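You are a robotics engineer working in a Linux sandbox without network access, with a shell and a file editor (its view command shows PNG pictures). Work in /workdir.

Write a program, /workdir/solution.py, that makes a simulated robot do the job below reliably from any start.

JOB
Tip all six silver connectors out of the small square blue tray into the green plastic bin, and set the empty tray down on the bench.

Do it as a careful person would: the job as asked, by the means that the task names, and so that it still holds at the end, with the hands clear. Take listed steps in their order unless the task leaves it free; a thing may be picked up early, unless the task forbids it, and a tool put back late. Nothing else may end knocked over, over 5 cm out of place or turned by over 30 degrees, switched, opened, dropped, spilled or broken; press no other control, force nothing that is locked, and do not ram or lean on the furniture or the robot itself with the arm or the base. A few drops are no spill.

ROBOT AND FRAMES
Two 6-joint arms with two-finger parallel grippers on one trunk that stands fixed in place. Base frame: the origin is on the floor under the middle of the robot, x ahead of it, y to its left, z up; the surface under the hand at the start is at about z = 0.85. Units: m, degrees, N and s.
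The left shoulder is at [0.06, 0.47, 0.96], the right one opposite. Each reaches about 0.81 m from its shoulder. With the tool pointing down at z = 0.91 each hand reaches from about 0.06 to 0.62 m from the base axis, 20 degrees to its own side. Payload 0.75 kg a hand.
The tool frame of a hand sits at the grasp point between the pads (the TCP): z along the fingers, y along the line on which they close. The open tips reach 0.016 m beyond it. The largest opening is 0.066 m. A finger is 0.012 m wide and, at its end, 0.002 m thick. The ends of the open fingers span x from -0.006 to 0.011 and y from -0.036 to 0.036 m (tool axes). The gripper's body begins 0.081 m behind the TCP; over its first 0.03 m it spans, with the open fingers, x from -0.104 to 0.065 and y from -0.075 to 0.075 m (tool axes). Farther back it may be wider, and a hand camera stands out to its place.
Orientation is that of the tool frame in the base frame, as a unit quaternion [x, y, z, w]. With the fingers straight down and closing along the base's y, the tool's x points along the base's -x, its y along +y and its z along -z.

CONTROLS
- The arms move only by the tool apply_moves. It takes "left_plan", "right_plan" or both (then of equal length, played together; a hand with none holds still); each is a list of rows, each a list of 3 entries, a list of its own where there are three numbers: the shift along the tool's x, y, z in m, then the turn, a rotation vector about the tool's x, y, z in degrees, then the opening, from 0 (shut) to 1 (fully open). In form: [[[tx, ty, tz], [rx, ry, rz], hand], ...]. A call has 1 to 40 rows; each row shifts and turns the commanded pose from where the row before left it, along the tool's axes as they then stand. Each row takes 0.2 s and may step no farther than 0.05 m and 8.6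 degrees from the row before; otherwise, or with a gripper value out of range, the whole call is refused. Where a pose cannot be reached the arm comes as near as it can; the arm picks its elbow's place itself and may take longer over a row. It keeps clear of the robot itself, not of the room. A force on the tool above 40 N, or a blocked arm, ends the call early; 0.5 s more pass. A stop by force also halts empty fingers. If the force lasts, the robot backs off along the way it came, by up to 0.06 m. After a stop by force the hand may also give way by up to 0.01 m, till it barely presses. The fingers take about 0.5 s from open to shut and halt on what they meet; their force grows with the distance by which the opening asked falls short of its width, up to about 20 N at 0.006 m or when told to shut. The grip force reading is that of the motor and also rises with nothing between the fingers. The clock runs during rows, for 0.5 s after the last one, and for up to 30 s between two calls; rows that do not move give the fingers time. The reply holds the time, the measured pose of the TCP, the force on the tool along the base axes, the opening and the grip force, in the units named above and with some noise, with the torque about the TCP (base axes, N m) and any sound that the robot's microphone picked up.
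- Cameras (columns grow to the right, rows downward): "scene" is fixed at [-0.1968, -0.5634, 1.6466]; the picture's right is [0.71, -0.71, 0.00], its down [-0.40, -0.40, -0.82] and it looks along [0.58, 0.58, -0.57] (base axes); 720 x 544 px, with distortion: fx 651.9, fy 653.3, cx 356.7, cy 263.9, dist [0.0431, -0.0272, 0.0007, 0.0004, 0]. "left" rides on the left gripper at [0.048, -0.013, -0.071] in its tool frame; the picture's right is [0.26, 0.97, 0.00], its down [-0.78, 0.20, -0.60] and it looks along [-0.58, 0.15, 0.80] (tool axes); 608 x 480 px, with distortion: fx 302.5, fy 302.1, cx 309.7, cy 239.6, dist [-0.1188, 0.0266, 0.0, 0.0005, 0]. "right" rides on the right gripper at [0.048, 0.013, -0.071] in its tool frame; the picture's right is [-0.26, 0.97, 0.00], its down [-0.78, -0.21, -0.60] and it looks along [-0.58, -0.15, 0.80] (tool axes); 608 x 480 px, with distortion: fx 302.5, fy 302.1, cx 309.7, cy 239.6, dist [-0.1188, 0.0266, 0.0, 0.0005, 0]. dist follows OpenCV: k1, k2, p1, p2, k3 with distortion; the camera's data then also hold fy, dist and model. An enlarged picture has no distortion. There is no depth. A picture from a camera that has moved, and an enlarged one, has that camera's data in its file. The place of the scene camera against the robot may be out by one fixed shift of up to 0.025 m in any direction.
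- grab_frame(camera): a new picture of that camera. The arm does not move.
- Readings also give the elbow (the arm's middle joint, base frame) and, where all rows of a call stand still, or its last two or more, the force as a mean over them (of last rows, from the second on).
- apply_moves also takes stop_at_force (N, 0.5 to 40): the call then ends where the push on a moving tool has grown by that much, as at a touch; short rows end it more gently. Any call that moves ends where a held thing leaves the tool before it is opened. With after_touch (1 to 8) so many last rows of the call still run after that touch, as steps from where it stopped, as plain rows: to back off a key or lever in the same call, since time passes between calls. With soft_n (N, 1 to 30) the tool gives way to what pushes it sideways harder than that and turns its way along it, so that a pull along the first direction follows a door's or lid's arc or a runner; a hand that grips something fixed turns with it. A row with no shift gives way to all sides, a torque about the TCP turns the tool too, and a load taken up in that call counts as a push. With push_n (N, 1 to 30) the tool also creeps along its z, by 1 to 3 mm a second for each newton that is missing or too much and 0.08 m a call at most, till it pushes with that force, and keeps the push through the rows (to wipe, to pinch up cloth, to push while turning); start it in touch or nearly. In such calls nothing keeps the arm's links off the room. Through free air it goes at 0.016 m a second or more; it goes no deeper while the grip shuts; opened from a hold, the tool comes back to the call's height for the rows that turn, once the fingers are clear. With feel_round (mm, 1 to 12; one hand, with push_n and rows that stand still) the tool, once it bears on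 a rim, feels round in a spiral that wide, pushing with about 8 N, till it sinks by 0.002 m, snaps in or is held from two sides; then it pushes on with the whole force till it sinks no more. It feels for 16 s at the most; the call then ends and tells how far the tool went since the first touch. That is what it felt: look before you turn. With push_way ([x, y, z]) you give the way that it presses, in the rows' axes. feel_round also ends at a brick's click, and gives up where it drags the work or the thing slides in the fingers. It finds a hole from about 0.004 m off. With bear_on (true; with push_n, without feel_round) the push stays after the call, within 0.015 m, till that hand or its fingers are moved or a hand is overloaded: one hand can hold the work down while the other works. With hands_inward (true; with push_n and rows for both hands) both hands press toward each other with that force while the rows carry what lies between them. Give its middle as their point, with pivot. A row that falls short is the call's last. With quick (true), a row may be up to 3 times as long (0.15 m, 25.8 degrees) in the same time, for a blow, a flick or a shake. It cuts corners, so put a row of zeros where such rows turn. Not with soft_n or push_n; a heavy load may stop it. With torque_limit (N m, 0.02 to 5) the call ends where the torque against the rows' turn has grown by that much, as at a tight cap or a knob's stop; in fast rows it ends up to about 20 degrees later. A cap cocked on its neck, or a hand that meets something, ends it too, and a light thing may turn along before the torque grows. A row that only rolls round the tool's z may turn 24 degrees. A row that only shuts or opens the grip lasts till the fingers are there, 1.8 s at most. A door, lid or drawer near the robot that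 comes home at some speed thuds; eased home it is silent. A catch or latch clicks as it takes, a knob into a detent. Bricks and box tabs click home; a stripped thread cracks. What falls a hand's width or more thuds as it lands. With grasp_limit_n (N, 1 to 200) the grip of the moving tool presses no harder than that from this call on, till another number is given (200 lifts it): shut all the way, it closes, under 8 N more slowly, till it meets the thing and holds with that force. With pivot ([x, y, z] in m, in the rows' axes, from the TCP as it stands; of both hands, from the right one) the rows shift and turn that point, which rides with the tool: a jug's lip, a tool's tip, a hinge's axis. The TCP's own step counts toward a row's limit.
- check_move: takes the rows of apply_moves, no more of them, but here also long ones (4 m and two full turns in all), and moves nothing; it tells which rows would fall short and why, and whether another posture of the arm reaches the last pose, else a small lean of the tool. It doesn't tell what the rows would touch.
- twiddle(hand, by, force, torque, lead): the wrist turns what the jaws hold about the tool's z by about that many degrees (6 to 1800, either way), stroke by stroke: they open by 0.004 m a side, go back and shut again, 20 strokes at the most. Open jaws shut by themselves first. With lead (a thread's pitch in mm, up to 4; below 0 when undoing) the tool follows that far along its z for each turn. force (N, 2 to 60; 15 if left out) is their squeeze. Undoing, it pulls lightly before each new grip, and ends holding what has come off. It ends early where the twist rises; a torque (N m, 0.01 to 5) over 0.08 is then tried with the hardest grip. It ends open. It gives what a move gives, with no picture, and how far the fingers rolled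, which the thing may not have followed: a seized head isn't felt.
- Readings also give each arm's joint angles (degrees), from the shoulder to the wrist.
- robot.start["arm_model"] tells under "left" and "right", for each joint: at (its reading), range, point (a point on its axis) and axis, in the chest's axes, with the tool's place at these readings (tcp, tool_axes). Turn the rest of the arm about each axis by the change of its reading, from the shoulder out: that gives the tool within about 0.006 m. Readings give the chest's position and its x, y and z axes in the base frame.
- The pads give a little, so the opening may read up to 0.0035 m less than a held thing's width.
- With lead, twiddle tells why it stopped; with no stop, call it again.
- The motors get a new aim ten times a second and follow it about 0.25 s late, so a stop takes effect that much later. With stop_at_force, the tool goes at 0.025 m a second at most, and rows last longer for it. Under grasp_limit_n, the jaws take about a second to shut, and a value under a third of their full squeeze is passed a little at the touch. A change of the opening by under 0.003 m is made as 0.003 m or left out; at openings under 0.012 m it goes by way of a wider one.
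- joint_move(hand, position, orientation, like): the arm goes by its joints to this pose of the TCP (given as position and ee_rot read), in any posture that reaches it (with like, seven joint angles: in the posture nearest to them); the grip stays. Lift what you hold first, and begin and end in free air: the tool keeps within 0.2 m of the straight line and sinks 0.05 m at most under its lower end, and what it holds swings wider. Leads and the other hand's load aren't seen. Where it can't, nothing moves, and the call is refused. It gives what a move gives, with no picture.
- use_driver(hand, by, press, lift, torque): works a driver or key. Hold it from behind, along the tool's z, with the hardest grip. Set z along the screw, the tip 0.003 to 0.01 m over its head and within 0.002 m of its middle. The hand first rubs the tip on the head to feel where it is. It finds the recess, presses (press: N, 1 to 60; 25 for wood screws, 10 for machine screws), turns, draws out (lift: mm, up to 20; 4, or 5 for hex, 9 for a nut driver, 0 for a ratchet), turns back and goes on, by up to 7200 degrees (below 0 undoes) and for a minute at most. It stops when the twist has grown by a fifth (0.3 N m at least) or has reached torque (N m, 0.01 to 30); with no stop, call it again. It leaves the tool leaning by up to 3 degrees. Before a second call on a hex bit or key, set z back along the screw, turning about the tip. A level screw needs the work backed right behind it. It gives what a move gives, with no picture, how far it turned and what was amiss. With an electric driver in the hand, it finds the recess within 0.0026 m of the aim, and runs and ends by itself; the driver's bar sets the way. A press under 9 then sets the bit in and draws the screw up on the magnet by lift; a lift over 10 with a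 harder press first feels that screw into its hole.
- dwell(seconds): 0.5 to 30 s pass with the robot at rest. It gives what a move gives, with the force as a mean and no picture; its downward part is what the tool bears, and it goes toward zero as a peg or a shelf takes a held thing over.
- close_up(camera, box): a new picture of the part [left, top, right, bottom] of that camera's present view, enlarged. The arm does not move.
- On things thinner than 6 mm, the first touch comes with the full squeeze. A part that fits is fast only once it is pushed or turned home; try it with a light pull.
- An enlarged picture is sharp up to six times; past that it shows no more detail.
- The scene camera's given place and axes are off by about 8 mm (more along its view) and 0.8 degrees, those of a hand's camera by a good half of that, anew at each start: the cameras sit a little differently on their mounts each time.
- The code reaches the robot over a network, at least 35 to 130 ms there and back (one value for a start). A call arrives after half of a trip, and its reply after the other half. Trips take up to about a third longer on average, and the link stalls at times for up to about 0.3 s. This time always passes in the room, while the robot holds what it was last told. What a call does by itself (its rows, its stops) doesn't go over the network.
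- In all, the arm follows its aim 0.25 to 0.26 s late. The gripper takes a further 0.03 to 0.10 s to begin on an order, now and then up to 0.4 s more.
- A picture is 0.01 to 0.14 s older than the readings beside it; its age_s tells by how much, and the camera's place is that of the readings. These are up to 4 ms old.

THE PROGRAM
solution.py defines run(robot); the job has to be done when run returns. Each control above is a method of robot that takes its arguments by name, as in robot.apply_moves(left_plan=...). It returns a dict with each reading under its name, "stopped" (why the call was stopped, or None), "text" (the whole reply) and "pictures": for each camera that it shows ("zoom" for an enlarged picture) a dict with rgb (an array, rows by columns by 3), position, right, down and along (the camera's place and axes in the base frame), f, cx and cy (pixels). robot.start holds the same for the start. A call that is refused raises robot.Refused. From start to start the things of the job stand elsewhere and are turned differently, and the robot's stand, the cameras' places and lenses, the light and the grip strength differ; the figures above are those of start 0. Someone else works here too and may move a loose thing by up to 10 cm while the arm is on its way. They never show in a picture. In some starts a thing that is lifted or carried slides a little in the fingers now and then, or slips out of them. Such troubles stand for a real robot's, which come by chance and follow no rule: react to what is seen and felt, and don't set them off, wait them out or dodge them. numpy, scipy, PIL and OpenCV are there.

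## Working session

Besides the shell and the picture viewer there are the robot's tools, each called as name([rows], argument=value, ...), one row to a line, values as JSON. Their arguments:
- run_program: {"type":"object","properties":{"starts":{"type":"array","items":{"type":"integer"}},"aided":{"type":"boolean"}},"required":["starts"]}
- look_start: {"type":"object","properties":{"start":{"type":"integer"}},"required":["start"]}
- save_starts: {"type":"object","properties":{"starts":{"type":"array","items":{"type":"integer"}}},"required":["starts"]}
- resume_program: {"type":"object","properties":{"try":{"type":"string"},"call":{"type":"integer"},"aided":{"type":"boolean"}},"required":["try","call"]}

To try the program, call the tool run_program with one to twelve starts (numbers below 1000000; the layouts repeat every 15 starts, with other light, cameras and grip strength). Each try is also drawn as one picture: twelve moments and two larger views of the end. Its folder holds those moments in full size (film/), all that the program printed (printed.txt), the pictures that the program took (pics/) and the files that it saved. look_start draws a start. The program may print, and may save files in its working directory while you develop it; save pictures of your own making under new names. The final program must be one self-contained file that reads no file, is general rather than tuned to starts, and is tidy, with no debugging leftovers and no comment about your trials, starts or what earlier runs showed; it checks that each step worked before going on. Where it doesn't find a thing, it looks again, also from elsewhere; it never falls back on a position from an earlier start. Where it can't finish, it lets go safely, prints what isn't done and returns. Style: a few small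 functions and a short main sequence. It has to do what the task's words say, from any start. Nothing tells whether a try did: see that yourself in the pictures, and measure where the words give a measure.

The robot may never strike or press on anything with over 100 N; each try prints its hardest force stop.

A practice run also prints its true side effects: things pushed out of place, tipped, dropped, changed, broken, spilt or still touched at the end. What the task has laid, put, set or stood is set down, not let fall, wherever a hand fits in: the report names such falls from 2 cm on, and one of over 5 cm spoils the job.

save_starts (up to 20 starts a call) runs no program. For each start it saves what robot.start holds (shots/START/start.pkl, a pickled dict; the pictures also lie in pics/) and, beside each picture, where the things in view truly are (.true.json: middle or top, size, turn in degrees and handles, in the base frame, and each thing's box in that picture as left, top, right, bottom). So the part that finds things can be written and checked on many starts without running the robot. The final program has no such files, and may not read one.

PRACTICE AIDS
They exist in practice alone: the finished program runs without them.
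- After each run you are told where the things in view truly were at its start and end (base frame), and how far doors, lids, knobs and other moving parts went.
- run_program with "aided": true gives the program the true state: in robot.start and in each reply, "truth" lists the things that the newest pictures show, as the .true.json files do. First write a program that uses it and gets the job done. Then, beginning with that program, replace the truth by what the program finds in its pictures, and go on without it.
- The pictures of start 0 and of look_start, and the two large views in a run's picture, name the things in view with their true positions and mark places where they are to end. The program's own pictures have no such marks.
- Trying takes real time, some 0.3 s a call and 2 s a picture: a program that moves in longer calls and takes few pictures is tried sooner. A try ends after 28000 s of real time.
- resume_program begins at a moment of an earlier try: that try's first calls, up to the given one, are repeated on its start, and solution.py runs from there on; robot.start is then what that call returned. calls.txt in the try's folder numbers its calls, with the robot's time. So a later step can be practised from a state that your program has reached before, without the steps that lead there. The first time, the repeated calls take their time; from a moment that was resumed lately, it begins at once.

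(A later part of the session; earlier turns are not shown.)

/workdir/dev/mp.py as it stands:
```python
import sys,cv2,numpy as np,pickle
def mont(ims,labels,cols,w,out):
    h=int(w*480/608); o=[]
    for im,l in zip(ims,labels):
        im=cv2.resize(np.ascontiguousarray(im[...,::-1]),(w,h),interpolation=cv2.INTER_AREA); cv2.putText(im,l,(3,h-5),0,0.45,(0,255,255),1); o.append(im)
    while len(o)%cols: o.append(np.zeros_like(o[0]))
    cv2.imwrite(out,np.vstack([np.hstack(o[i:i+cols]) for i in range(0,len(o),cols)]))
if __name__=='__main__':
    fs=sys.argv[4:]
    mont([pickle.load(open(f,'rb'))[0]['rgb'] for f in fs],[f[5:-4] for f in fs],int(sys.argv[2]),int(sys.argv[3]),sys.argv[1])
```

run_program(starts=[28,29,30,31,32,33,34,35,36,37,38,39], aided=true)

```text
start 28: the program ran to its end; ended at 79 s after 53 calls; force stops 0; side effects: none; picture: runs/012_start28/film.png
truly, at the start (base frame, m): screws tray middle [0.4, -0.1, 0.858], turned -180.0 degrees; returns bin middle [0.335, 0.198, 0.905], turned -170.0 degrees; camera connector middle [0.425, -0.078, 0.867], turned -180.0 degrees; camera connector middle [0.4, -0.078, 0.867], turned -180.0 degrees; camera connector middle [0.375, -0.078, 0.867], turned -180.0 degrees; camera connector middle [0.425, -0.122, 0.867], turned -180.0 degrees; camera connector middle [0.4, -0.122, 0.867], turned -180.0 degrees; camera connector middle [0.375, -0.122, 0.867], turned -180.0 degrees; solid state drive box middle [0.557, -0.405, 0.861], turned 0.0 degrees; hub box middle [0.565, -0.565, 0.865], turned -90.0 degrees; scan station power switch middle [0.643, -0.415, 0.892], turned to 50.0 degrees (shut 0.0, open 50.0)
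truly, at the end (base frame, m): screws tray middle [0.4, -0.107, 0.858], turned -178.0 degrees; returns bin middle [0.335, 0.199, 0.905], turned -170.0 degrees; camera connector middle [0.368, 0.277, 0.86], turned 78.0 degrees; camera connector middle [0.317, 0.156, 0.86], turned 132.0 degrees; camera connector middle [0.271, 0.16, 0.868], turned 45.0 degrees; camera connector middle [0.34, 0.255, 0.86], turned -3.0 degrees; camera connector middle [0.258, 0.245, 0.86], turned 169.0 degrees; camera connector middle [0.391, 0.118, 0.86], turned -75.0 degrees; solid state drive box middle [0.557, -0.405, 0.861], turned 0.0 degrees; hub box middle [0.565, -0.565, 0.865], turned -90.0 degrees; scan station power switch middle [0.643, -0.415, 0.892], turned to 50.0 degrees (shut 0.0, open 50.0)
truly, parts that move: scan station power switch turns from 0 (shut) to 50 (open) degrees: 50 at the start, 50 to 50 on the way, 50 at the end; order carton first long flap turns from 0 (shut) to 105 (open) degrees: 100.6 at the start, 100.6 to 100.6 on the way, 100.6 at the end; order carton second end flap turns from 0 (shut) to 105 (open) degrees: 109.5 at the start, 109.5 to 109.5 on the way, 109.5 at the end; parcel scale power switch turns from 0 (shut) to 50 (open) degrees: 50 at the start, 50 to 50 on the way, 50 at the end; parcel scale tare key slides from 0 (shut) to 4 (open) mm: -0 at the start, -0 to -0 on the way, -0 at the end; order carton first end flap turns from 0 (shut) to 105 (open) degrees: 109.6 at the start, 109.6 to 109.6 on the way, 109.6 at the end
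Looking again: stopped in row 6 (right hand): the held thing left the tool; the commanded pose is now the measured one
Done

start 29: the program ran to its end; ended at 59 s after 38 calls; force stops 0; side effects: none; picture: runs/012_start29/film.png
truly, at the start (base frame, m): screws tray middle [0.45, -0.1, 0.858], turned -180.0 degrees; returns bin middle [0.429, 0.093, 0.905], turned 114.0 degrees; camera connector middle [0.475, -0.078, 0.867], turned -180.0 degrees; camera connector middle [0.45, -0.078, 0.867], turned -180.0 degrees; camera connector middle [0.425, -0.078, 0.867], turned -180.0 degrees; camera connector middle [0.475, -0.122, 0.867], turned -180.0 degrees; camera connector middle [0.45, -0.122, 0.867], turned -180.0 degrees; camera connector middle [0.425, -0.122, 0.867], turned -180.0 degrees; charger box middle [0.615, 0.445, 0.91], turned -86.0 degrees; solid state drive box middle [0.607, -0.405, 0.861], turned 0.0 degrees; hub box middle [0.615, -0.565, 0.865], turned -90.0 degrees; battery box middle [0.615, 0.335, 0.877], turned -96.0 degrees; mouse box middle [0.62, 0.595, 0.875], turned 0.0 degrees
truly, at the end (base frame, m): screws tray middle [0.456, -0.119, 0.858], turned -180.0 degrees; returns bin middle [0.429, 0.093, 0.905], turned 114.0 degrees; camera connector middle [0.479, 0.122, 0.86], turned -83.0 degrees; camera connector middle [0.51, 0.118, 0.86], turned 9.0 degrees; camera connector middle [0.398, 0.014, 0.86], turned 152.0 degrees; camera connector middle [0.436, 0.137, 0.86], turned -74.0 degrees; camera connector middle [0.377, 0.117, 0.86], turned 57.0 degrees; camera connector middle [0.423, 0.061, 0.86], turned -91.0 degrees; charger box middle [0.615, 0.445, 0.91], turned -86.0 degrees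; solid state drive box middle [0.607, -0.405, 0.861], turned 0.0 degrees; battery box middle [0.615, 0.335, 0.877], turned -96.0 degrees; hub box middle [0.615, -0.565, 0.865], turned -90.0 degrees
truly, parts that move: order carton first long flap turns from 0 (shut) to 105 (open) degrees: 100.6 at the start, 100.6 to 100.6 on the way, 100.6 at the end; parcel scale tare key slides from 0 (shut) to 4 (open) mm: -0 at the start, -0 to -0 on the way, -0 at the end; order carton second end flap turns from 0 (shut) to 105 (open) degrees: 109.5 at the start, 109.5 to 109.5 on the way, 109.5 at the end; scan station power switch turns from 0 (shut) to 50 (open) degrees: 50 at the start, 50 to 50 on the way, 50 at the end; order carton first end flap turns from 0 (shut) to 105 (open) degrees: 109.6 at the start, 109.6 to 109.6 on the way, 109.6 at the end
Done

start 30: the program ran to its end; ended at 60 s after 38 calls; force stops 0; side effects: none; picture: runs/012_start30/film.png
truly, at the start (base frame, m): screws tray middle [0.35, -0.1, 0.858], turned -180.0 degrees; returns bin middle [0.295, 0.132, 0.905], turned -40.0 degrees; camera connector middle [0.375, -0.078, 0.867], turned -180.0 degrees; camera connector middle [0.35, -0.078, 0.867], turned -180.0 degrees; camera connector middle [0.325, -0.078, 0.867], turned -180.0 degrees; camera connector middle [0.375, -0.122, 0.867], turned -180.0 degrees; camera connector middle [0.35, -0.122, 0.867], turned -180.0 degrees; camera connector middle [0.325, -0.122, 0.867], turned -180.0 degrees; charger box middle [0.515, 0.445, 0.91], turned -86.0 degrees; solid state drive box middle [0.507, -0.405, 0.861], turned 0.0 degrees; hub box middle [0.515, -0.565, 0.865], turned -90.0 degrees; mouse box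 middle [0.52, 0.595, 0.875], turned 0.0 degrees; battery box middle [0.515, 0.335, 0.877], turned -96.0 degrees; scan station power switch middle [0.593, -0.415, 0.892], turned to 50.0 degrees (shut 0.0, open 50.0); label printer power switch middle [0.636, 0.497, 0.901], turned to 50.0 degrees (shut 0.0, open 50.0); stock terminal 0 key middle [0.631, -0.559, 0.883], slid to -0.0 (shut 0.0, open 0.004)
truly, at the end (base frame, m): screws tray middle [0.352, -0.097, 0.858], turned 180.0 degrees; returns bin middle [0.295, 0.131, 0.905], turned -40.0 degrees; camera connector middle [0.267, 0.15, 0.86], turned -61.0 degrees; camera connector middle [0.24, 0.125, 0.86], turned 102.0 degrees; camera connector middle [0.282, 0.062, 0.86], turned 12.0 degrees; camera connector middle [0.329, 0.147, 0.86], turned 48.0 degrees; camera connector middle [0.33, 0.114, 0.86], turned -33.0 degrees; camera connector middle [0.234, 0.157, 0.86], turned 103.0 degrees; charger box middle [0.515, 0.445, 0.91], turned -86.0 degrees; solid state drive box middle [0.507, -0.405, 0.861], turned 0.0 degrees; hub box middle [0.515, -0.565, 0.865], turned -90.0 degrees; battery box middle [0.515, 0.335, 0.877], turned -96.0 degrees; mouse box middle [0.52, 0.595, 0.875], turned 0.0 degrees; scan station power switch middle [0.593, -0.415, 0.892], turned to 50.0 degrees (shut 0.0, open 50.0); label printer power switch middle [0.636, 0.497, 0.901], turned to 50.0 degrees (shut 0.0, open 50.0); stock terminal 0 key middle [0.631, -0.559, 0.883], slid to -0.0 (shut 0.0, open 0.004)
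truly, parts that move: scan station power switch turns from 0 (shut) to 50 (open) degrees: 50 at the start, 50 to 50 on the way, 50 at the end; label printer power switch turns from 0 (shut) to 50 (open) degrees: 50 at the start, 50 to 50 on the way, 50 at the end; stock terminal 0 key slides from 0 (shut) to 4 (open) mm: -0 at the start, -0 to -0 on the way, -0 at the end; stock terminal 1 key slides from 0 (shut) to 4 (open) mm: -0 at the start, -0 to -0 on the way, -0 at the end; order carton first long flap turns from 0 (shut) to 105 (open) degrees: 100.6 at the start, 100.6 to 100.6 on the way, 100.6 at the end; order carton second end flap turns from 0 (shut) to 105 (open) degrees: 109.5 at the start, 109.5 to 109.5 on the way, 109.5 at the end; parcel scale power switch turns from 0 (shut) to 50 (open) degrees: 50 at the start, 50 to 50 on the way, 50 at the end; parcel scale tare key slides from 0 (shut) to 4 (open) mm: -0 at the start, -0 to -0 on the way, -0 at the end
Done

start 31: the program ran to its end; ended at 64 s after 40 calls; force stops 0; side effects: none; picture: runs/012_start31/film.png
truly, at the start (base frame, m): screws tray middle [0.35, -0.05, 0.858], turned -180.0 degrees; returns bin middle [0.293, 0.222, 0.905], turned 144.0 degrees; camera connector middle [0.375, -0.028, 0.867], turned -180.0 degrees; camera connector middle [0.35, -0.028, 0.867], turned -180.0 degrees; camera connector middle [0.325, -0.028, 0.867], turned -180.0 degrees; camera connector middle [0.375, -0.072, 0.867], turned -180.0 degrees; camera connector middle [0.35, -0.072, 0.867], turned -180.0 degrees; camera connector middle [0.325, -0.072, 0.867], turned -180.0 degrees; hub box middle [0.515, -0.515, 0.865], turned -90.0 degrees; solid state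 drive box middle [0.507, -0.355, 0.861], turned 0.0 degrees; scan station power switch middle [0.593, -0.365, 0.892], turned to 50.0 degrees (shut 0.0, open 50.0); adapter box middle [0.515, 0.075, 0.899], turned 0.0 degrees; packed stamp middle [0.485, -0.715, 0.883], turned -90.0 degrees; memory stick box middle [0.508, 0.275, 0.858], turned 0.0 degrees; order carton first long flap middle [0.637, 0.06, 1.007], turned to 100.6 degrees (shut 0.0, open 105.0); stock terminal 0 key middle [0.631, -0.509, 0.883], slid to -0.0 (shut 0.0, open 0.004)
truly, at the end (base frame, m): screws tray middle [0.351, -0.051, 0.858], turned -180.0 degrees; returns bin middle [0.293, 0.222, 0.905], turned 144.0 degrees; camera connector middle [0.334, 0.293, 0.86], turned 145.0 degrees; camera connector middle [0.378, 0.226, 0.86], turned -61.0 degrees; camera connector middle [0.258, 0.14, 0.867], turned -177.0 degrees; camera connector middle [0.237, 0.222, 0.86], turned 127.0 degrees; camera connector middle [0.198, 0.195, 0.86], turned 114.0 degrees; camera connector middle [0.357, 0.271, 0.86], turned 128.0 degrees; hub box middle [0.515, -0.515, 0.865], turned -90.0 degrees; solid state drive box middle [0.507, -0.355, 0.861], turned 0.0 degrees; scan station power switch middle [0.593, -0.365, 0.892], turned to 50.0 degrees (shut 0.0, open 50.0); packed stamp middle [0.485, -0.715, 0.883], turned -90.0 degrees; adapter box middle [0.515, 0.075, 0.899], turned 0.0 degrees; stock terminal 0 key middle [0.631, -0.509, 0.883], slid to -0.0 (shut 0.0, open 0.004); memory stick box middle [0.508, 0.275, 0.858], turned 0.0 degrees; order carton first long flap middle [0.637, 0.06, 1.007], turned to 100.6 degrees (shut 0.0, open 105.0)
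truly, parts that move: scan station power switch turns from 0 (shut) to 50 (open) degrees: 50 at the start, 50 to 50 on the way, 50 at the end; order carton first long flap turns from 0 (shut) to 105 (open) degrees: 100.6 at the start, 100.6 to 100.6 on the way, 100.6 at the end; stock terminal 0 key slides from 0 (shut) to 4 (open) mm: -0 at the start, -0 to -0 on the way, -0 at the end; hand scanner scan key slides from 0 (shut) to 4 (open) mm: -0 at the start, -0 to -0 on the way, -0 at the end; stock terminal 1 key slides from 0 (shut) to 4 (open) mm: -0 at the start, -0 to -0 on the way, -0 at the end; stock terminal 2 key slides from 0 (shut) to 4 (open) mm: -0 at the start, -0 to -0 on the way, -0 at the end; order carton second end flap turns from 0 (shut) to 105 (open) degrees: 109.5 at the start, 109.5 to 109.5 on the way, 109.5 at the end; parcel scale power switch turns from 0 (shut) to 50 (open) degrees: 50 at the start, 50 to 50 on the way, 50 at the end
Done

start 32: the program ran to its end; ended at 62 s after 38 calls; force stops 0; side effects: none; picture: runs/012_start32/film.png
truly, at the start (base frame, m): screws tray middle [0.4, -0.15, 0.858], turned -180.0 degrees; returns bin middle [0.39, 0.14, 0.905], turned -20.0 degrees; camera connector middle [0.425, -0.128, 0.867], turned -180.0 degrees; camera connector middle [0.4, -0.128, 0.867], turned -180.0 degrees; camera connector middle [0.375, -0.128, 0.867], turned -180.0 degrees; camera connector middle [0.425, -0.172, 0.867], turned -180.0 degrees; camera connector middle [0.4, -0.172, 0.867], turned -180.0 degrees; camera connector middle [0.375, -0.172, 0.867], turned -180.0 degrees; charger box middle [0.565, 0.395, 0.91], turned -86.0 degrees; solid state drive box middle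 [0.557, -0.455, 0.861], turned 0.0 degrees; mouse box middle [0.57, 0.545, 0.875], turned 0.0 degrees; hub box middle [0.565, -0.615, 0.865], turned -90.0 degrees; battery box middle [0.565, 0.285, 0.877], turned -96.0 degrees; scan station power switch middle [0.643, -0.465, 0.892], turned to 50.0 degrees (shut 0.0, open 50.0)
truly, at the end (base frame, m): screws tray middle [0.404, -0.148, 0.858], turned -180.0 degrees; returns bin middle [0.389, 0.14, 0.905], turned -20.0 degrees; camera connector middle [0.386, 0.19, 0.86], turned 80.0 degrees; camera connector middle [0.426, 0.085, 0.86], turned 56.0 degrees; camera connector middle [0.304, 0.109, 0.86], turned 178.0 degrees; camera connector middle [0.323, 0.149, 0.86], turned -142.0 degrees; camera connector middle [0.352, 0.058, 0.86], turned 65.0 degrees; camera connector middle [0.375, 0.14, 0.86], turned -4.0 degrees; charger box middle [0.565, 0.395, 0.91], turned -86.0 degrees; solid state drive box middle [0.557, -0.455, 0.861], turned 0.0 degrees; mouse box middle [0.57, 0.545, 0.875], turned 0.0 degrees; hub box middle [0.565, -0.615, 0.865], turned -90.0 degrees; battery box middle [0.565, 0.285, 0.877], turned -96.0 degrees; scan station power switch middle [0.643, -0.465, 0.892], turned to 50.0 degrees (shut 0.0, open 50.0)
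truly, parts that move: scan station power switch turns from 0 (shut) to 50 (open) degrees: 50 at the start, 50 to 50 on the way, 50 at the end; parcel scale power switch turns from 0 (shut) to 50 (open) degrees: 50 at the start, 50 to 50 on the way, 50 at the end; order carton first long flap turns from 0 (shut) to 105 (open) degrees: 100.6 at the start, 100.6 to 100.6 on the way, 100.6 at the end; order carton second end flap turns from 0 (shut) to 105 (open) degrees: 109.5 at the start, 109.5 to 109.5 on the way, 109.5 at the end; order carton first end flap turns from 0 (shut) to 105 (open) degrees: 109.6 at the start, 109.6 to 109.6 on the way, 109.6 at the end; parcel scale tare key slides from 0 (shut) to 4 (open) mm: -0 at the start, -0 to -0 on the way, -0 at the end
Done

start 33: the program ran to its end; ended at 60 s after 38 calls; force stops 0; side effects: none; picture: runs/012_start33/film.png
truly, at the start (base frame, m): screws tray middle [0.4, -0.05, 0.858], turned -180.0 degrees; returns bin middle [0.398, 0.166, 0.905], turned 179.0 degrees; camera connector middle [0.425, -0.028, 0.867], turned -180.0 degrees; camera connector middle [0.4, -0.028, 0.867], turned -180.0 degrees; camera connector middle [0.375, -0.028, 0.867], turned -180.0 degrees; camera connector middle [0.425, -0.072, 0.867], turned -180.0 degrees; camera connector middle [0.4, -0.072, 0.867], turned -180.0 degrees; camera connector middle [0.375, -0.072, 0.867], turned -180.0 degrees; charger box middle [0.565, 0.495, 0.91], turned -86.0 degrees; battery box middle [0.565, 0.385, 0.877], turned -96.0 degrees; hub box middle [0.565, -0.515, 0.865], turned -90.0 degrees; solid state drive box middle [0.557, -0.355, 0.861], turned 0.0 degrees; mouse box middle [0.57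, 0.645, 0.875], turned 0.0 degrees; memory stick box middle [0.558, 0.275, 0.858], turned 0.0 degrees; scan station power switch middle [0.643, -0.365, 0.892], turned to 50.0 degrees (shut 0.0, open 50.0)
truly, at the end (base frame, m): screws tray middle [0.401, -0.048, 0.858], turned -180.0 degrees; returns bin middle [0.397, 0.166, 0.905], turned 179.0 degrees; camera connector middle [0.38, 0.241, 0.86], turned 12.0 degrees; camera connector middle [0.412, 0.17, 0.86], turned -106.0 degrees; camera connector middle [0.344, 0.086, 0.86], turned -86.0 degrees; camera connector middle [0.324, 0.244, 0.86], turned -24.0 degrees; camera connector middle [0.344, 0.194, 0.86], turned 22.0 degrees; camera connector middle [0.398, 0.238, 0.86], turned 21.0 degrees; charger box middle [0.565, 0.495, 0.91], turned -86.0 degrees; hub box middle [0.565, -0.515, 0.865], turned -90.0 degrees; battery box middle [0.565, 0.385, 0.877], turned -96.0 degrees; solid state drive box middle [0.557, -0.355, 0.861], turned 0.0 degrees; mouse box middle [0.57, 0.645, 0.875], turned 0.0 degrees; memory stick box middle [0.558, 0.275, 0.858], turned 0.0 degrees; scan station power switch middle [0.643, -0.365, 0.892], turned to 50.0 degrees (shut 0.0, open 50.0)
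truly, parts that move: scan station power switch turns from 0 (shut) to 50 (open) degrees: 50 at the start, 50 to 50 on the way, 50 at the end; order carton first long flap turns from 0 (shut) to 105 (open) degrees: 100.6 at the start, 100.6 to 100.6 on the way, 100.6 at the end; parcel scale tare key slides from 0 (shut) to 4 (open) mm: -0 at the start, -0 to -0 on the way, -0 at the end; order carton second end flap turns from 0 (shut) to 105 (open) degrees: 109.5 at the start, 109.5 to 109.5 on the way, 109.5 at the end; order carton first end flap turns from 0 (shut) to 105 (open) degrees: 109.6 at the start, 109.6 to 109.6 on the way, 109.6 at the end; parcel scale power switch turns from 0 (shut) to 50 (open) degrees: 50 at the start, 50 to 50 on the way, 50 at the end
Done

start 34: the program ran to its end; ended at 60 s after 38 calls; force stops 0; side effects: none; picture: runs/012_start34/film.png
truly, at the start (base frame, m): screws tray middle [0.55, -0.25, 0.858], turned 180.0 degrees; returns bin middle [0.483, 0.092, 0.905], turned 89.0 degrees; camera connector middle [0.575, -0.228, 0.867], turned 180.0 degrees; camera connector middle [0.55, -0.228, 0.867], turned 180.0 degrees; camera connector middle [0.525, -0.228, 0.867], turned 180.0 degrees; camera connector middle [0.575, -0.272, 0.867], turned 180.0 degrees; camera connector middle [0.55, -0.272, 0.867], turned 180.0 degrees; camera connector middle [0.525, -0.272, 0.867], turned 180.0 degrees
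truly, at the end (base frame, m): screws tray middle [0.553, -0.25, 0.858], turned 180.0 degrees; returns bin middle [0.483, 0.092, 0.905], turned 89.0 degrees; camera connector middle [0.422, 0.076, 0.86], turned -154.0 degrees; camera connector middle [0.403, 0.111, 0.86], turned 76.0 degrees; camera connector middle [0.546, 0.037, 0.86], turned 102.0 degrees; camera connector middle [0.416, 0.168, 0.86], turned -88.0 degrees; camera connector middle [0.411, 0.153, 0.86], turned -94.0 degrees
truly, parts that move: order carton first long flap turns from 0 (shut) to 105 (open) degrees: 100.6 at the start, 100.6 to 100.6 on the way, 100.6 at the end; order carton second end flap turns from 0 (shut) to 105 (open) degrees: 109.5 at the start, 109.5 to 109.5 on the way, 109.5 at the end; scan station power switch turns from 0 (shut) to 50 (open) degrees: 50 at the start, 50 to 50 on the way, 50 at the end; parcel scale power switch turns from 0 (shut) to 50 (open) degrees: 50 at the start, 50 to 50 on the way, 50 at the end; parcel scale tare key slides from 0 (shut) to 4 (open) mm: -0 at the start, -0 to -0 on the way, -0 at the end; order carton first end flap turns from 0 (shut) to 105 (open) degrees: 109.6 at the start, 109.6 to 109.6 on the way, 109.6 at the end
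Done

start 35: the program ran to its end; ended at 59 s after 38 calls; force stops 0; side effects: none; picture: runs/012_start35/film.png
truly, at the start (base frame, m): screws tray middle [0.4, -0.1, 0.858], turned -180.0 degrees; returns bin middle [0.362, 0.12, 0.905], turned 7.0 degrees; camera connector middle [0.425, -0.078, 0.867], turned -180.0 degrees; camera connector middle [0.4, -0.078, 0.867], turned -180.0 degrees; camera connector middle [0.375, -0.078, 0.867], turned -180.0 degrees; camera connector middle [0.425, -0.122, 0.867], turned -180.0 degrees; camera connector middle [0.4, -0.122, 0.867], turned -180.0 degrees; camera connector middle [0.375, -0.122, 0.867], turned -180.0 degrees; charger box middle [0.565, 0.445, 0.91], turned -86.0 degrees; solid state drive box middle [0.557, -0.405, 0.861], turned 0.0 degrees; hub box middle [0.565, -0.565, 0.865], turned -90.0 degrees; battery box middle [0.565, 0.335, 0.877], turned -96.0 degrees; mouse box middle [0.57, 0.595, 0.875], turned 0.0 degrees; scan station power switch middle [0.643, -0.415, 0.892], turned to 50.0 degrees (shut 0.0, open 50.0)
truly, at the end (base frame, m): screws tray middle [0.401, -0.098, 0.858], turned -180.0 degrees; returns bin middle [0.361, 0.12, 0.905], turned 7.0 degrees; camera connector middle [0.413, 0.167, 0.86], turned 134.0 degrees; camera connector middle [0.32, 0.1, 0.86], turned -39.0 degrees; camera connector middle [0.321, 0.047, 0.86], turned -67.0 degrees; camera connector middle [0.347, 0.141, 0.867], turned -127.0 degrees; camera connector middle [0.301, 0.187, 0.86], turned 31.0 degrees; camera connector middle [0.385, 0.105, 0.86], turned 54.0 degrees; charger box middle [0.565, 0.445, 0.91], turned -86.0 degrees; solid state drive box middle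 [0.557, -0.405, 0.861], turned 0.0 degrees; hub box middle [0.565, -0.565, 0.865], turned -90.0 degrees; battery box middle [0.565, 0.335, 0.877], turned -96.0 degrees; mouse box middle [0.57, 0.595, 0.875], turned 0.0 degrees; scan station power switch middle [0.643, -0.415, 0.892], turned to 50.0 degrees (shut 0.0, open 50.0)
truly, parts that move: scan station power switch turns from 0 (shut) to 50 (open) degrees: 50 at the start, 50 to 50 on the way, 50 at the end; parcel scale power switch turns from 0 (shut) to 50 (open) degrees: 50 at the start, 50 to 50 on the way, 50 at the end; order carton first long flap turns from 0 (shut) to 105 (open) degrees: 100.6 at the start, 100.6 to 100.6 on the way, 100.6 at the end; order carton second end flap turns from 0 (shut) to 105 (open) degrees: 109.5 at the start, 109.5 to 109.5 on the way, 109.5 at the end; parcel scale tare key slides from 0 (shut) to 4 (open) mm: -0 at the start, -0 to -0 on the way, -0 at the end; order carton first end flap turns from 0 (shut) to 105 (open) degrees: 109.6 at the start, 109.6 to 109.6 on the way, 109.6 at the end
Done

start 36: the program ran to its end; ended at 62 s after 38 calls; force stops 0; side effects: none; picture: runs/012_start36/film.png
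truly, at the start (base frame, m): screws tray middle [0.35, -0.15, 0.858], turned -180.0 degrees; returns bin middle [0.328, 0.168, 0.905], turned -34.0 degrees; camera connector middle [0.375, -0.128, 0.867], turned -180.0 degrees; camera connector middle [0.35, -0.128, 0.867], turned -180.0 degrees; camera connector middle [0.325, -0.128, 0.867], turned -180.0 degrees; camera connector middle [0.375, -0.172, 0.867], turned -180.0 degrees; camera connector middle [0.35, -0.172, 0.867], turned -180.0 degrees; camera connector middle [0.325, -0.172, 0.867], turned -180.0 degrees; charger box middle [0.515, 0.395, 0.91], turned -86.0 degrees; solid state drive box middle [0.507, -0.455, 0.861], turned 0.0 degrees; mouse box middle [0.52, 0.545, 0.875], turned 0.0 degrees; hub box middle [0.515, -0.615, 0.865], turned -90.0 degrees; scan station power switch middle [0.593, -0.465, 0.892], turned to 50.0 degrees (shut 0.0, open 50.0); battery box middle [0.515, 0.285, 0.877], turned -96.0 degrees; label printer power switch middle [0.636, 0.447, 0.901], turned to 50.0 degrees (shut 0.0, open 50.0); label printer return key middle [0.62, 0.57, 0.886], slid to -0.0 (shut 0.0, open 0.004)
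truly, at the end (base frame, m): screws tray middle [0.35, -0.147, 0.858], turned -178.0 degrees; returns bin middle [0.328, 0.168, 0.905], turned -34.0 degrees; camera connector middle [0.351, 0.229, 0.86], turned 60.0 degrees; camera connector middle [0.398, 0.214, 0.86], turned 112.0 degrees; camera connector middle [0.343, 0.083, 0.86], turned -90.0 degrees; camera connector middle [0.361, 0.172, 0.86], turned -143.0 degrees; camera connector middle [0.307, 0.144, 0.86], turned -29.0 degrees; camera connector middle [0.32, 0.098, 0.86], turned 95.0 degrees; charger box middle [0.515, 0.395, 0.91], turned -86.0 degrees; solid state drive box middle [0.507, -0.455, 0.861], turned 0.0 degrees; mouse box middle [0.52, 0.545, 0.875], turned 0.0 degrees; hub box middle [0.515, -0.615, 0.865], turned -90.0 degrees; scan station power switch middle [0.593, -0.465, 0.892], turned to 50.0 degrees (shut 0.0, open 50.0); battery box middle [0.515, 0.285, 0.877], turned -96.0 degrees; label printer power switch middle [0.636, 0.447, 0.901], turned to 50.0 degrees (shut 0.0, open 50.0); memory box middle [0.5, -0.225, 0.859], turned -90.0 degrees
truly, parts that move: scan station power switch turns from 0 (shut) to 50 (open) degrees: 50 at the start, 50 to 50 on the way, 50 at the end; label printer power switch turns from 0 (shut) to 50 (open) degrees: 50 at the start, 50 to 50 on the way, 50 at the end; label printer return key slides from 0 (shut) to 4 (open) mm: -0 at the start, -0 to -0 on the way, -0 at the end; parcel scale power switch turns from 0 (shut) to 50 (open) degrees: 50 at the start, 50 to 50 on the way, 50 at the end; order carton first long flap turns from 0 (shut) to 105 (open) degrees: 100.6 at the start, 100.6 to 100.6 on the way, 100.6 at the end; order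 carton second end flap turns from 0 (shut) to 105 (open) degrees: 109.5 at the start, 109.5 to 109.5 on the way, 109.5 at the end; parcel scale tare key slides from 0 (shut) to 4 (open) mm: -0 at the start, -0 to -0 on the way, -0 at the end; order carton first end flap turns from 0 (shut) to 105 (open) degrees: 109.6 at the start, 109.6 to 109.6 on the way, 109.6 at the end
Done

start 37: the program ran to its end; ended at 60 s after 38 calls; force stops 0; side effects: none; picture: runs/012_start37/film.png
truly, at the start (base frame, m): screws tray middle [0.45, -0.15, 0.858], turned -180.0 degrees; returns bin middle [0.394, 0.077, 0.905], turned 109.0 degrees; camera connector middle [0.475, -0.128, 0.867], turned -180.0 degrees; camera connector middle [0.45, -0.128, 0.867], turned -180.0 degrees; camera connector middle [0.425, -0.128, 0.867], turned -180.0 degrees; camera connector middle [0.475, -0.172, 0.867], turned -180.0 degrees; camera connector middle [0.45, -0.172, 0.867], turned -180.0 degrees; camera connector middle [0.425, -0.172, 0.867], turned -180.0 degrees; charger box middle [0.615, 0.395, 0.91], turned -86.0 degrees; solid state drive box middle [0.607, -0.455, 0.861], turned 0.0 degrees; mouse box middle [0.62, 0.545, 0.875], turned 0.0 degrees
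truly, at the end (base frame, m): screws tray middle [0.454, -0.149, 0.858], turned 180.0 degrees; returns bin middle [0.394, 0.077, 0.905], turned 109.0 degrees; camera connector middle [0.444, 0.118, 0.86], turned -173.0 degrees; camera connector middle [0.441, 0.041, 0.86], turned 175.0 degrees; camera connector middle [0.492, 0.036, 0.86], turned 102.0 degrees; camera connector middle [0.386, 0.09, 0.86], turned -165.0 degrees; camera connector middle [0.311, 0.066, 0.867], turned -85.0 degrees; camera connector middle [0.378, 0.047, 0.86], turned -152.0 degrees; charger box middle [0.615, 0.395, 0.91], turned -86.0 degrees; solid state drive box middle [0.607, -0.455, 0.861], turned 0.0 degrees; mouse box middle [0.62, 0.545, 0.875], turned 0.0 degrees
truly, parts that move: order carton first long flap turns from 0 (shut) to 105 (open) degrees: 100.6 at the start, 100.6 to 100.6 on the way, 100.6 at the end; order carton second end flap turns from 0 (shut) to 105 (open) degrees: 109.5 at the start, 109.5 to 109.5 on the way, 109.5 at the end; scan station power switch turns from 0 (shut) to 50 (open) degrees: 50 at the start, 50 to 50 on the way, 50 at the end; parcel scale power switch turns from 0 (shut) to 50 (open) degrees: 50 at the start, 50 to 50 on the way, 50 at the end; parcel scale tare key slides from 0 (shut) to 4 (open) mm: -0 at the start, -0 to -0 on the way, -0 at the end; order carton first end flap turns from 0 (shut) to 105 (open) degrees: 109.6 at the start, 109.6 to 109.6 on the way, 109.6 at the end
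Done

start 38: the program ran to its end; ended at 61 s after 38 calls; force stops 0; side effects: none; picture: runs/012_start38/film.png
truly, at the start (base frame, m): screws tray middle [0.45, -0.15, 0.858], turned -180.0 degrees; returns bin middle [0.436, 0.057, 0.905], turned -103.0 degrees; camera connector middle [0.475, -0.128, 0.867], turned -180.0 degrees; camera connector middle [0.45, -0.128, 0.867], turned -180.0 degrees; camera connector middle [0.425, -0.128, 0.867], turned -180.0 degrees; camera connector middle [0.475, -0.172, 0.867], turned -180.0 degrees; camera connector middle [0.45, -0.172, 0.867], turned -180.0 degrees; camera connector middle [0.425, -0.172, 0.867], turned -180.0 degrees; charger box middle [0.615, 0.395, 0.91], turned -86.0 degrees; solid state drive box middle [0.607, -0.455, 0.861], turned 0.0 degrees; mouse box middle [0.62, 0.545, 0.875], turned 0.0 degrees
truly, at the end (base frame, m): screws tray middle [0.453, -0.149, 0.858], turned -179.0 degrees; returns bin middle [0.436, 0.057, 0.905], turned -102.0 degrees; camera connector middle [0.43, 0.104, 0.86], turned -141.0 degrees; camera connector middle [0.486, 0.054, 0.86], turned 155.0 degrees; camera connector middle [0.384, 0.086, 0.86], turned -111.0 degrees; camera connector middle [0.533, 0.092, 0.86], turned -7.0 degrees; camera connector middle [0.47, -0.015, 0.86], turned -5.0 degrees; camera connector middle [0.351, 0.006, 0.86], turned 72.0 degrees; charger box middle [0.615, 0.395, 0.91], turned -86.0 degrees; solid state drive box middle [0.607, -0.455, 0.861], turned 0.0 degrees; mouse box middle [0.62, 0.545, 0.875], turned 0.0 degrees; hub box middle [0.615, -0.615, 0.865], turned -90.0 degrees
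truly, parts that move: order carton first long flap turns from 0 (shut) to 105 (open) degrees: 100.6 at the start, 100.6 to 100.6 on the way, 100.6 at the end; order carton second end flap turns from 0 (shut) to 105 (open) degrees: 109.5 at the start, 109.5 to 109.5 on the way, 109.5 at the end; scan station power switch turns from 0 (shut) to 50 (open) degrees: 50 at the start, 50 to 50 on the way, 50 at the end; parcel scale power switch turns from 0 (shut) to 50 (open) degrees: 50 at the start, 50 to 50 on the way, 50 at the end; parcel scale tare key slides from 0 (shut) to 4 (open) mm: -0 at the start, -0 to -0 on the way, -0 at the end; order carton first end flap turns from 0 (shut) to 105 (open) degrees: 109.6 at the start, 109.6 to 109.6 on the way, 109.6 at the end
Done

start 39: the program ran to its end; ended at 61 s after 38 calls; force stops 0; side effects: none; picture: runs/012_start39/film.png
truly, at the start (base frame, m): screws tray middle [0.4, -0.1, 0.858], turned -180.0 degrees; returns bin middle [0.377, 0.141, 0.905], turned -7.0 degrees; camera connector middle [0.425, -0.078, 0.867], turned -180.0 degrees; camera connector middle [0.4, -0.078, 0.867], turned -180.0 degrees; camera connector middle [0.375, -0.078, 0.867], turned -180.0 degrees; camera connector middle [0.425, -0.122, 0.867], turned -180.0 degrees; camera connector middle [0.4, -0.122, 0.867], turned -180.0 degrees; camera connector middle [0.375, -0.122, 0.867], turned -180.0 degrees; charger box middle [0.565, 0.445, 0.91], turned -86.0 degrees; solid state drive box middle [0.557, -0.405, 0.861], turned 0.0 degrees; hub box middle [0.565, -0.565, 0.865], turned -90.0 degrees; battery box middle [0.565, 0.335, 0.877], turned -96.0 degrees; mouse box middle [0.57, 0.595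, 0.875], turned 0.0 degrees; scan station power switch middle [0.643, -0.415, 0.892], turned to 50.0 degrees (shut 0.0, open 50.0)
truly, at the end (base frame, m): screws tray middle [0.402, -0.097, 0.858], turned -180.0 degrees; returns bin middle [0.377, 0.141, 0.905], turned -7.0 degrees; camera connector middle [0.426, 0.155, 0.86], turned -169.0 degrees; camera connector middle [0.401, 0.163, 0.86], turned 54.0 degrees; camera connector middle [0.424, 0.063, 0.86], turned 145.0 degrees; camera connector middle [0.444, 0.17, 0.86], turned 49.0 degrees; camera connector middle [0.381, 0.217, 0.86], turned -124.0 degrees; camera connector middle [0.42, 0.09, 0.86], turned -6.0 degrees; charger box middle [0.565, 0.445, 0.91], turned -86.0 degrees; solid state drive box middle [0.557, -0.405, 0.861], turned 0.0 degrees; hub box middle [0.565, -0.565, 0.865], turned -90.0 degrees; battery box middle [0.565, 0.335, 0.877], turned -96.0 degrees; mouse box middle [0.57, 0.595, 0.875], turned 0.0 degrees; scan station power switch middle [0.643, -0.415, 0.892], turned to 50.0 degrees (shut 0.0, open 50.0)
truly, parts that move: scan station power switch turns from 0 (shut) to 50 (open) degrees: 50 at the start, 50 to 50 on the way, 50 at the end; parcel scale power switch turns from 0 (shut) to 50 (open) degrees: 50 at the start, 50 to 50 on the way, 50 at the end; order carton first long flap turns from 0 (shut) to 105 (open) degrees: 100.6 at the start, 100.6 to 100.6 on the way, 100.6 at the end; order carton second end flap turns from 0 (shut) to 105 (open) degrees: 109.5 at the start, 109.5 to 109.5 on the way, 109.5 at the end; parcel scale tare key slides from 0 (shut) to 4 (open) mm: -0 at the start, -0 to -0 on the way, -0 at the end; order carton first end flap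 turns from 0 (shut) to 105 (open) degrees: 109.6 at the start, 109.6 to 109.6 on the way, 109.6 at the end
Done
```

```bash
cd /workdir; python dev/ev.py 012; grep -v "see bin" runs/012_start29/log.txt | sed "s/(' bin'.*//; s/, (' bin'.*//" | cut -c1-190
```

```text
012_start28 in 6/6 | C [-14.1, -56.2, 22.9] [ 1 -1 6] dy 0 o 0.0019 STOP 19 21.3 r carry_to_bstopped in row 6 (right hand): the held thing left the tool; the comma | C [-14.3, -55.4, 24.] [ 1 1 11] dy 1 o 0.0019 held [-4.4 2.6] e 0.54 f 0.94 tip [ 8.5 -50. 6.7] | Looking again: stopped in row 6 (right hand): the held thing left the tool; the commanded pose is now the measured one; Done; 
012_start29 in 6/6 | C [-15.8, -56.6, 22.3] [ 1 -2 6] dy 1 o 0.0021 held [-3.6 3.3] e 0.55 f 0.97 tip [ 7.4 -49.2 7.2] | Done; 
012_start30 in 6/6 | C [-13.3, -55.2, 23.3] [2 0 7] dy 3 o 0.002 held [-2.9 3.1] e 0.50 f 0.96 tip [ 10. -52.1 6.9] | Done; 
012_start31 in 6/6 | C [-14., -55., 23.1] [ 2 -2 7] dy -1 o 0.002 held [-5.8 2. ] e 0.46 f 0.96 tip [ 6.5 -48.7 7.4] | Done; 
012_start32 in 6/6 | C [-13.7, -56.6, 22.5] [1 0 9] dy 0 o 0.002 held [-2.7 3.2] e 0.46 f 0.94 tip [ 7.6 -50.2 7.7] | Done; 
012_start33 in 6/6 | C [-14.4, -56.5, 23.2] [ 1 -2 6] dy 1 o 0.002 held [-3. 3.6] e 0.50 f 0.94 tip [ 8.9 -51.4 8.5] | Done; 
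012_start34 in 6/6 | C [-12.3, -55.4, 23.5] [-1 3 8] dy -2 o 0.002 held [-1.7 4.4] e 0.49 f 0.96 tip [ 8.1 -51.5 6.9] | Done; 
012_start35 in 6/6 | C [-14.1, -54.7, 23.3] [ 2 -1 8] dy 1 o 0.002 held [-1. 5.1] e 0.45 f 0.93 tip [ 7.1 -49.6 11.1] | Done; 
012_start36 in 6/6 | C [-15.3, -55.4, 24.1] [2 0 8] dy 2 o 0.0021 held [-4.8 2.7] e 0.48 f 0.96 tip [ 14.5 -50.8 4.5] | Done; 
012_start37 in 6/6 | C [-14.9, -56.8, 22.3] [2 0 7] dy 1 o 0.0021 held [-3.5 1.4] e 0.33 f 0.94 tip [ 5.2 -47. 12.6] | Done; 
012_start38 in 6/6 | C [-14.9, -56.1, 22.8] [ 3 -1 10] dy 0 o 0.0022 held [-2.8 1.8] e 0.38 f 0.90 tip [ 9.4 -49.8 11.8] | Done; 
012_start39 in 6/6 | C [-12.6, -53.6, 22.5] [ 1 -1 7] dy 2 o 0.0021 held [-2.3 6.6] e 0.46 f 0.92 tip [ 9.4 -48.8 11.1] | Done; 
1 PIC scene likely_places [('tray', [0.45, -0.1, 0.858], -180.0, 0), 
2 3.0 l find 10 [0.3457, 0.1434, 1.1406] trail [ 0  1 -2] o 0.0659 F [-13.3, 15.4, -13.4]   [('tray', [0.45, -0.1, 0.858], -180.0, 0), 
3 PIC left find [('tray', [0.45, -0.1, 0.858], -180.0, 0), 
4 4.7 l locate 4 [0.2479, 0.2105, 1.1947] trail [ 4 -6 -7] o 0.0659 F [7.2, -9.6, 12.7]   [('tray', [0.45, -0.1, 0.858], -180.0, 0), 
5 PIC left locate [('tray', [0.45, -0.1, 0.858], -180.0, 0), 
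6 PIC scene likely_places [('tray', [0.45, -0.1, 0.858], -180.0, 0), 
     see tray [ 0.4657 -0.0922  0.8482] yaw 90.1 lean [ 0.1 -0.2] e 1.00 f 0.93 tip [-378.5  176.7  295.6]
7 8.1 r find 12 [0.3991, -0.1198, 1.0375] trail [-1 -3 -2] o 0.0659 F [-16.0, -18.0, -10.2]   [('tray', [0.45, -0.1, 0.858], -180.0, 0), 
8 PIC right find [('tray', [0.45, -0.1, 0.858], -180.0, 0), 
     see tray [ 0.4538 -0.0985  0.8517] yaw -0.9 lean [0.3 0.4] e 1.00 f 0.92 tip [-59.7 -28.2 169.4]
     see tray [ 0.6047 -0.3884  0.8503] yaw -1.9 lean [-0.4 -0.2] e 0.57 f 0.37 tip [-219.7  255.9  170.9]
9 11.1 r pinch 10 [0.3515, -0.1528, 0.9463] trail [1 0 3] o 0.0659 F [2.1, 1.9, 4.7]   [('tray', [0.45, -0.1, 0.858], -180.0, 0), 
10 PIC right pinch [('tray', [0.45, -0.1, 0.858], -180.0, 0), 
     see tray [ 0.4464 -0.097   0.8485] yaw 0.0 lean [1.3 0.6] e 0.85 f 0.94 tip [-87.9 -56.8  80. ]
     see tray [ 0.5613 -0.3603  0.8573] yaw 86.6 lean [-2.3  2.1] e 0.63 f 0.68 tip [195.1 214.4  71.5]
11 13.0 r pinch 5 [0.3876, -0.159, 0.9124] trail [-1 -6  1] o 0.0181 F [-6.0, -8.4, 2.9]   [('tray', [0.45, -0.1, 0.858], -180.0, 0), 
12 PIC right pinch [('tray', [0.45, -0.1, 0.858], -180.0, 0), 
     see tray [ 0.4461 -0.0967  0.8481] yaw 0.0 lean [-0.  0.] e 0.75 f 0.93 tip [-51.8 -62.6  46.5]
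13 14.3 r pinch 3 [0.4145, -0.1515, 0.8947] trail [ 0 -5  0] o 0.0181 F [-7.3, -10.5, 2.0]   [('tray', [0.45, -0.1, 0.858], -180.0, 0), 
14 PIC right pinch [('tray', [0.45, -0.1, 0.858], -180.0, 0), 
     see tray [ 0.4458 -0.0968  0.848 ] yaw -0.1 lean [-0. -0.] e 0.76 f 0.94 tip [-24.5 -55.2  28.8]
15 15.3 r pinch 1 [0.4233, -0.153, 0.8883] trail [-2 -5 -1] o 0.0181 F [-8.6, -10.8, 3.0]   [('tray', [0.45, -0.1, 0.858], -180.0, 0), 
16 PIC right pinch [('tray', [0.45, -0.1, 0.858], -180.0, 0), 
     see tray [ 0.4458 -0.0965  0.848 ] yaw 0.0 lean [ 0. -0.] e 0.75 f 0.93 tip [-15.8 -56.6  22.3]
17 17.4 r pinch 6 [0.4477, -0.149, 0.8694] trail [ 1 -2  6] o 0.0181 F [-8.8, -9.7, 8.0]   [('tray', [0.45, -0.1, 0.858], -180.0, 0), 
18 18.8 r grip 3 [0.4487, -0.1486, 0.8695] trail [ 2 -1  7] o 0.0021 F [-6.4, -7.4, 9.7]   [('tray', [0.451, -0.099, 0.858], -180.0, 0), 
19 21.1 r carry_to_bin 9 [0.4492, -0.1494, 1.0125] trail [  0  -1 -22] o 0.0021 F [-0.4, -0.4, -10.7]   [('tray', [0.45, -0.1, 0.997], 180.0, 3), 
20 PIC right check_hold [('tray', [0.45, -0.1, 0.998], 180.0, 3), 
     see tray [ 0.4516 -0.0995  0.9882] yaw -2.7 lean [-3.6  3.3] e 0.55 f 0.97 tip [  7.4 -49.2   7.2]
21 PIC left moved [('tray', [0.45, -0.1, 0.998], 180.0, 3), 
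22 23.7 r carry_to_bin 7 [0.485, -0.0059, 1.0277] trail [-3  0 -8] o 0.0021 F [-11.5, -13.0, -4.1]   [('tray', [0.458, 0.036, 1.012], -149.0, 2), 
23 PIC left moved [('tray', [0.458, 0.036, 1.012], -149.0, 2), 
24 32.2 r tip_out 39 [0.3786, 0.1117, 1.1002] trail [ 2  0 -9] o 0.0021 F [-5.4, -18.9, 0.6]  thud, thud [('tray', [0.415, 0.092, 1.061], -117.0, 119), 
25 33.4 r grip 3 [0.3785, 0.1118, 1.1007] trail [ 2  0 -9] o 0.0021 F [-4.5, -18.1, 2.3]   [('tray', [0.415, 0.093, 1.061], -117.0, 119), 
26 38.8 r tip_out 24 [0.489, -0.002, 1.0107] trail [  1   4 -25] o 0.0021 F [15.5, 20.7, 2.5]   [('tray', [0.461, 0.039, 0.995], -149.0, 7), 
27 40.8 r set_down 7 [0.4514, -0.1434, 1.0192] trail [  3   5 -15] o 0.0021 F [12.1, 13.9, -0.2]   [('tray', [0.451, -0.094, 1.005], 180.0, 5), 
28 PIC left moved [('tray', [0.451, -0.094, 1.005], 180.0, 5), 
29 43.1 r set_down 8 [0.4522, -0.1685, 0.9042] trail [2 0 5] o 0.0021 F [0.8, 4.0, 5.2]   [('tray', [0.455, -0.119, 0.887], 180.0, 1), 
30 44.9 r set_down 6 [0.4533, -0.1685, 0.8741] trail [ 6  0 12] o 0.0021 F [0.2, -0.4, 13.0]   [('tray', [0.456, -0.119, 0.858], -180.0, 0), 
31 47.1 r grip 3 [0.4533, -0.1686, 0.8742] trail [ 6  0 12] o 0.0181 F [0.5, 0.4, 1.6]   [('tray', [0.456, -0.119, 0.858], -180.0, 0), 
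32 48.9 r find 6 [0.4532, -0.1696, 1.0199] trail [  0  -1 -20] o 0.0181 F [0.6, -2.2, -9.5]   [('tray', [0.456, -0.119, 0.858], -180.0, 0), 
33 51.6 r find 11 [0.3996, -0.1128, 1.0402] trail [-1  0 -4] o 0.0659 F [-18.2, -20.3, -11.3]   [('tray', [0.456, -0.119, 0.858], -180.0, 0), 
34 PIC right find [('tray', [0.456, -0.119, 0.858], -180.0, 0), 
     see tray [ 0.4572 -0.1165  0.8521] yaw 89.2 lean [ 0.1 -0.1] e 1.00 f 0.99 tip [ -4.7  64.6 172.9]
     see tray [ 0.6134 -0.398   0.8499] yaw -2.0 lean [0.7 0.6] e 0.42 f 0.54 tip [-230.1  269.7  175.1]
35 53.4 l find 4 [0.3223, 0.144, 1.1362] trail [-3  0 -3] o 0.0659 F [-12.3, 14.1, -13.7]   [('tray', [0.456, -0.119, 0.858], -180.0, 0), 
36 PIC left find [('tray', [0.456, -0.119, 0.858], -180.0, 0), 
37 56.7 r run 12 [0.303, -0.4708, 1.1532] trail [ 2 -1 -5] o 0.0659 F [3.0, 1.2, -5.6]   [('tray', [0.456, -0.119, 0.858], -180.0, 0), 
38 59.2 l run 10 [0.3086, 0.4682, 1.1511] trail [ 8 -2 -7] o 0.0659 F [12.1, -0.7, 7.0]   [('tray', [0.456, -0.119, 0.858], -180.0, 0), 
shifts [array([ 0.0144,  0.0044, -0.0096]), array([ 0.0034, -0.0061, -0.0056])]
```

```bash
cd /workdir; grep -v "see bin" runs/010_start24/log.txt | sed -n '/^37 /,/^62 /p' | cut -c1-170
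```

```text
37 43.7 r find 10 [0.3557, -0.1172, 1.0426] trail [0 1 3] o 0.066 F [-15.7, -18.5, -10.7]   
38 PIC right find 
     see tray [ 0.3917 -0.1145  0.8476] yaw 93.9 lean [-0.  -1.4] e 1.00 f 0.86 tip [ -7.9  44.4 180.6]
     see tray [ 0.5908 -0.3848  0.8487] yaw 0.6 lean [0.6 0.9] e 0.40 f 0.52 tip [-239.4  261.9  179.3]
39 46.8 r pinch 11 [0.4554, -0.2124, 0.9429] trail [1 1 4] o 0.066 F [-0.1, 1.1, 2.9]   
40 PIC right pinch 
     see tray [ 0.4004 -0.1734  0.8493] yaw 90.9 lean [-1.3 -2.9] e 0.25 f 0.79 tip [-33.2 -54.1  76.3]
41 48.3 r grip 3 [0.4547, -0.2126, 0.9412] trail [0 0 2] o 0.0184 F [-7.3, -0.8, 2.5]   
42 49.5 r find 3 [0.4566, -0.2107, 1.0265] trail [  2   2 -13] o 0.0184 F [-1.8, -0.2, -7.7]   
43 52.5 r find 11 [0.3509, -0.1243, 1.039] trail [-1 -3 -1] o 0.066 F [-14.4, -18.5, -10.5]   
44 PIC right find 
     see tray [ 0.3914 -0.1128  0.8481] yaw 94.0 lean [-0.6 -1.4] e 1.00 f 0.86 tip [-16.2  49.6 176.8]
     see tray [ 0.5915 -0.3836  0.8486] yaw 91.0 lean [0.3 1. ] e 0.40 f 0.53 tip [255.  243.5 176.1]
45 55.5 r pinch 11 [0.4539, -0.2099, 0.9415] trail [-1  1  2] o 0.066 F [-3.0, 0.1, 2.5]   
46 PIC right pinch 
     see tray [ 0.3836 -0.1236  0.8435] yaw 3.2 lean [-3.2 -4.3] e 0.49 f 0.90 tip [ 64.8 -82.8  81.2]
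47 57.4 r pinch 5 [0.4446, -0.1789, 0.9142] trail [ 2 -1  8] o 0.0182 F [3.7, -0.3, 5.1]   
48 PIC right pinch 
     see tray [ 0.3838 -0.1237  0.8433] yaw 93.2 lean [-0. -0.] e 0.49 f 0.91 tip [-51.6 -58.   53.5]
49 58.7 r pinch 3 [0.4382, -0.1544, 0.886] trail [-2 -2  3] o 0.0182 F [-6.0, -3.7, 3.7]   
50 PIC right pinch 
     see tray [ 0.3839 -0.1239  0.8431] yaw 92.9 lean [-0.  0.] e 0.54 f 0.90 tip [-26.7 -52.8  25.4]
51 59.8 r pinch 2 [0.4397, -0.141, 0.8823] trail [-3 -2  2] o 0.0182 F [-12.4, -7.6, 2.7]   
52 PIC right pinch 
     see tray [ 0.3843 -0.1239  0.8432] yaw 93.0 lean [-0.  0.] e 0.43 f 0.89 tip [-13.4 -54.8  21.8]
53 61.7 r pinch 6 [0.4441, -0.12, 0.8644] trail [ 1  0 10] o 0.0182 F [-10.2, -7.7, 8.7]   
54 63.0 r grip 3 [0.4437, -0.1188, 0.8646] trail [ 0  1 10] o 0.0021 F [-5.6, -3.9, 8.8]   
55 65.4 r carry_to_bin 9 [0.4425, -0.1189, 1.0088] trail [ -1   0 -21] o 0.0021 F [-1.8, 0.1, -10.1]   
56 PIC right check_hold 
     see tray [ 0.3904 -0.1203  0.9816] yaw 92.5 lean [-3.5  0.7] e 0.37 f 0.88 tip [  6.3 -52.4  10.3]
57 PIC left moved 
58 68.5 r carry_to_bin 11 [0.4427, 0.0444, 1.0325] trail [-1 -2 -4] o 0.0021 F [-10.3, -20.1, -5.6]   
59 PIC left moved 
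60 77.1 r tip_out 39 [0.3198, 0.1501, 1.1053] trail [ 0 -1 -4] o 0.0021 F [-4.7, -20.7, 1.3]  thud, thud, thud, thud 
61 78.2 r grip 3 [0.319, 0.1509, 1.1061] trail [-1  0 -3] o 0.0021 F [-3.6, -13.8, 2.0]   
62 83.7 r tip_out 24 [0.4441, 0.0488, 1.0135] trail [  1   2 -23] o 0.0021 F [14.2, 23.6, 1.5]   
```

```bash
cd /workdir; cat dev/t8.py; python dev/mp.py /tmp/m.png 2 608 runs/010_start24/p040.pkl runs/010_start24/p046.pkl
```

```text
from core import *
from mp import mont
import pickle,glob,re
ims=[];labs=[]
for dd in sorted(glob.glob('../runs/00[78]*')):
    if 'Done' not in open(dd+'/printed.txt').read(): continue
    c,t=pickle.load(open(sorted(glob.glob(dd+'/p0*.pkl'))[-1],'rb')); v=View(c); s=sightings(v,BIN,3)[0]
    ys,xs=np.nonzero(v.outside(BIN,s.seen,v.rays)<0); x,y=int(xs.mean()),max(int(ys.mean()),120)
    ims.append(c['rgb'][y-120:y+120,x-152:x+152]); labs.append(dd[8:])
mont(ims,labs,5,380,'a.png')
```

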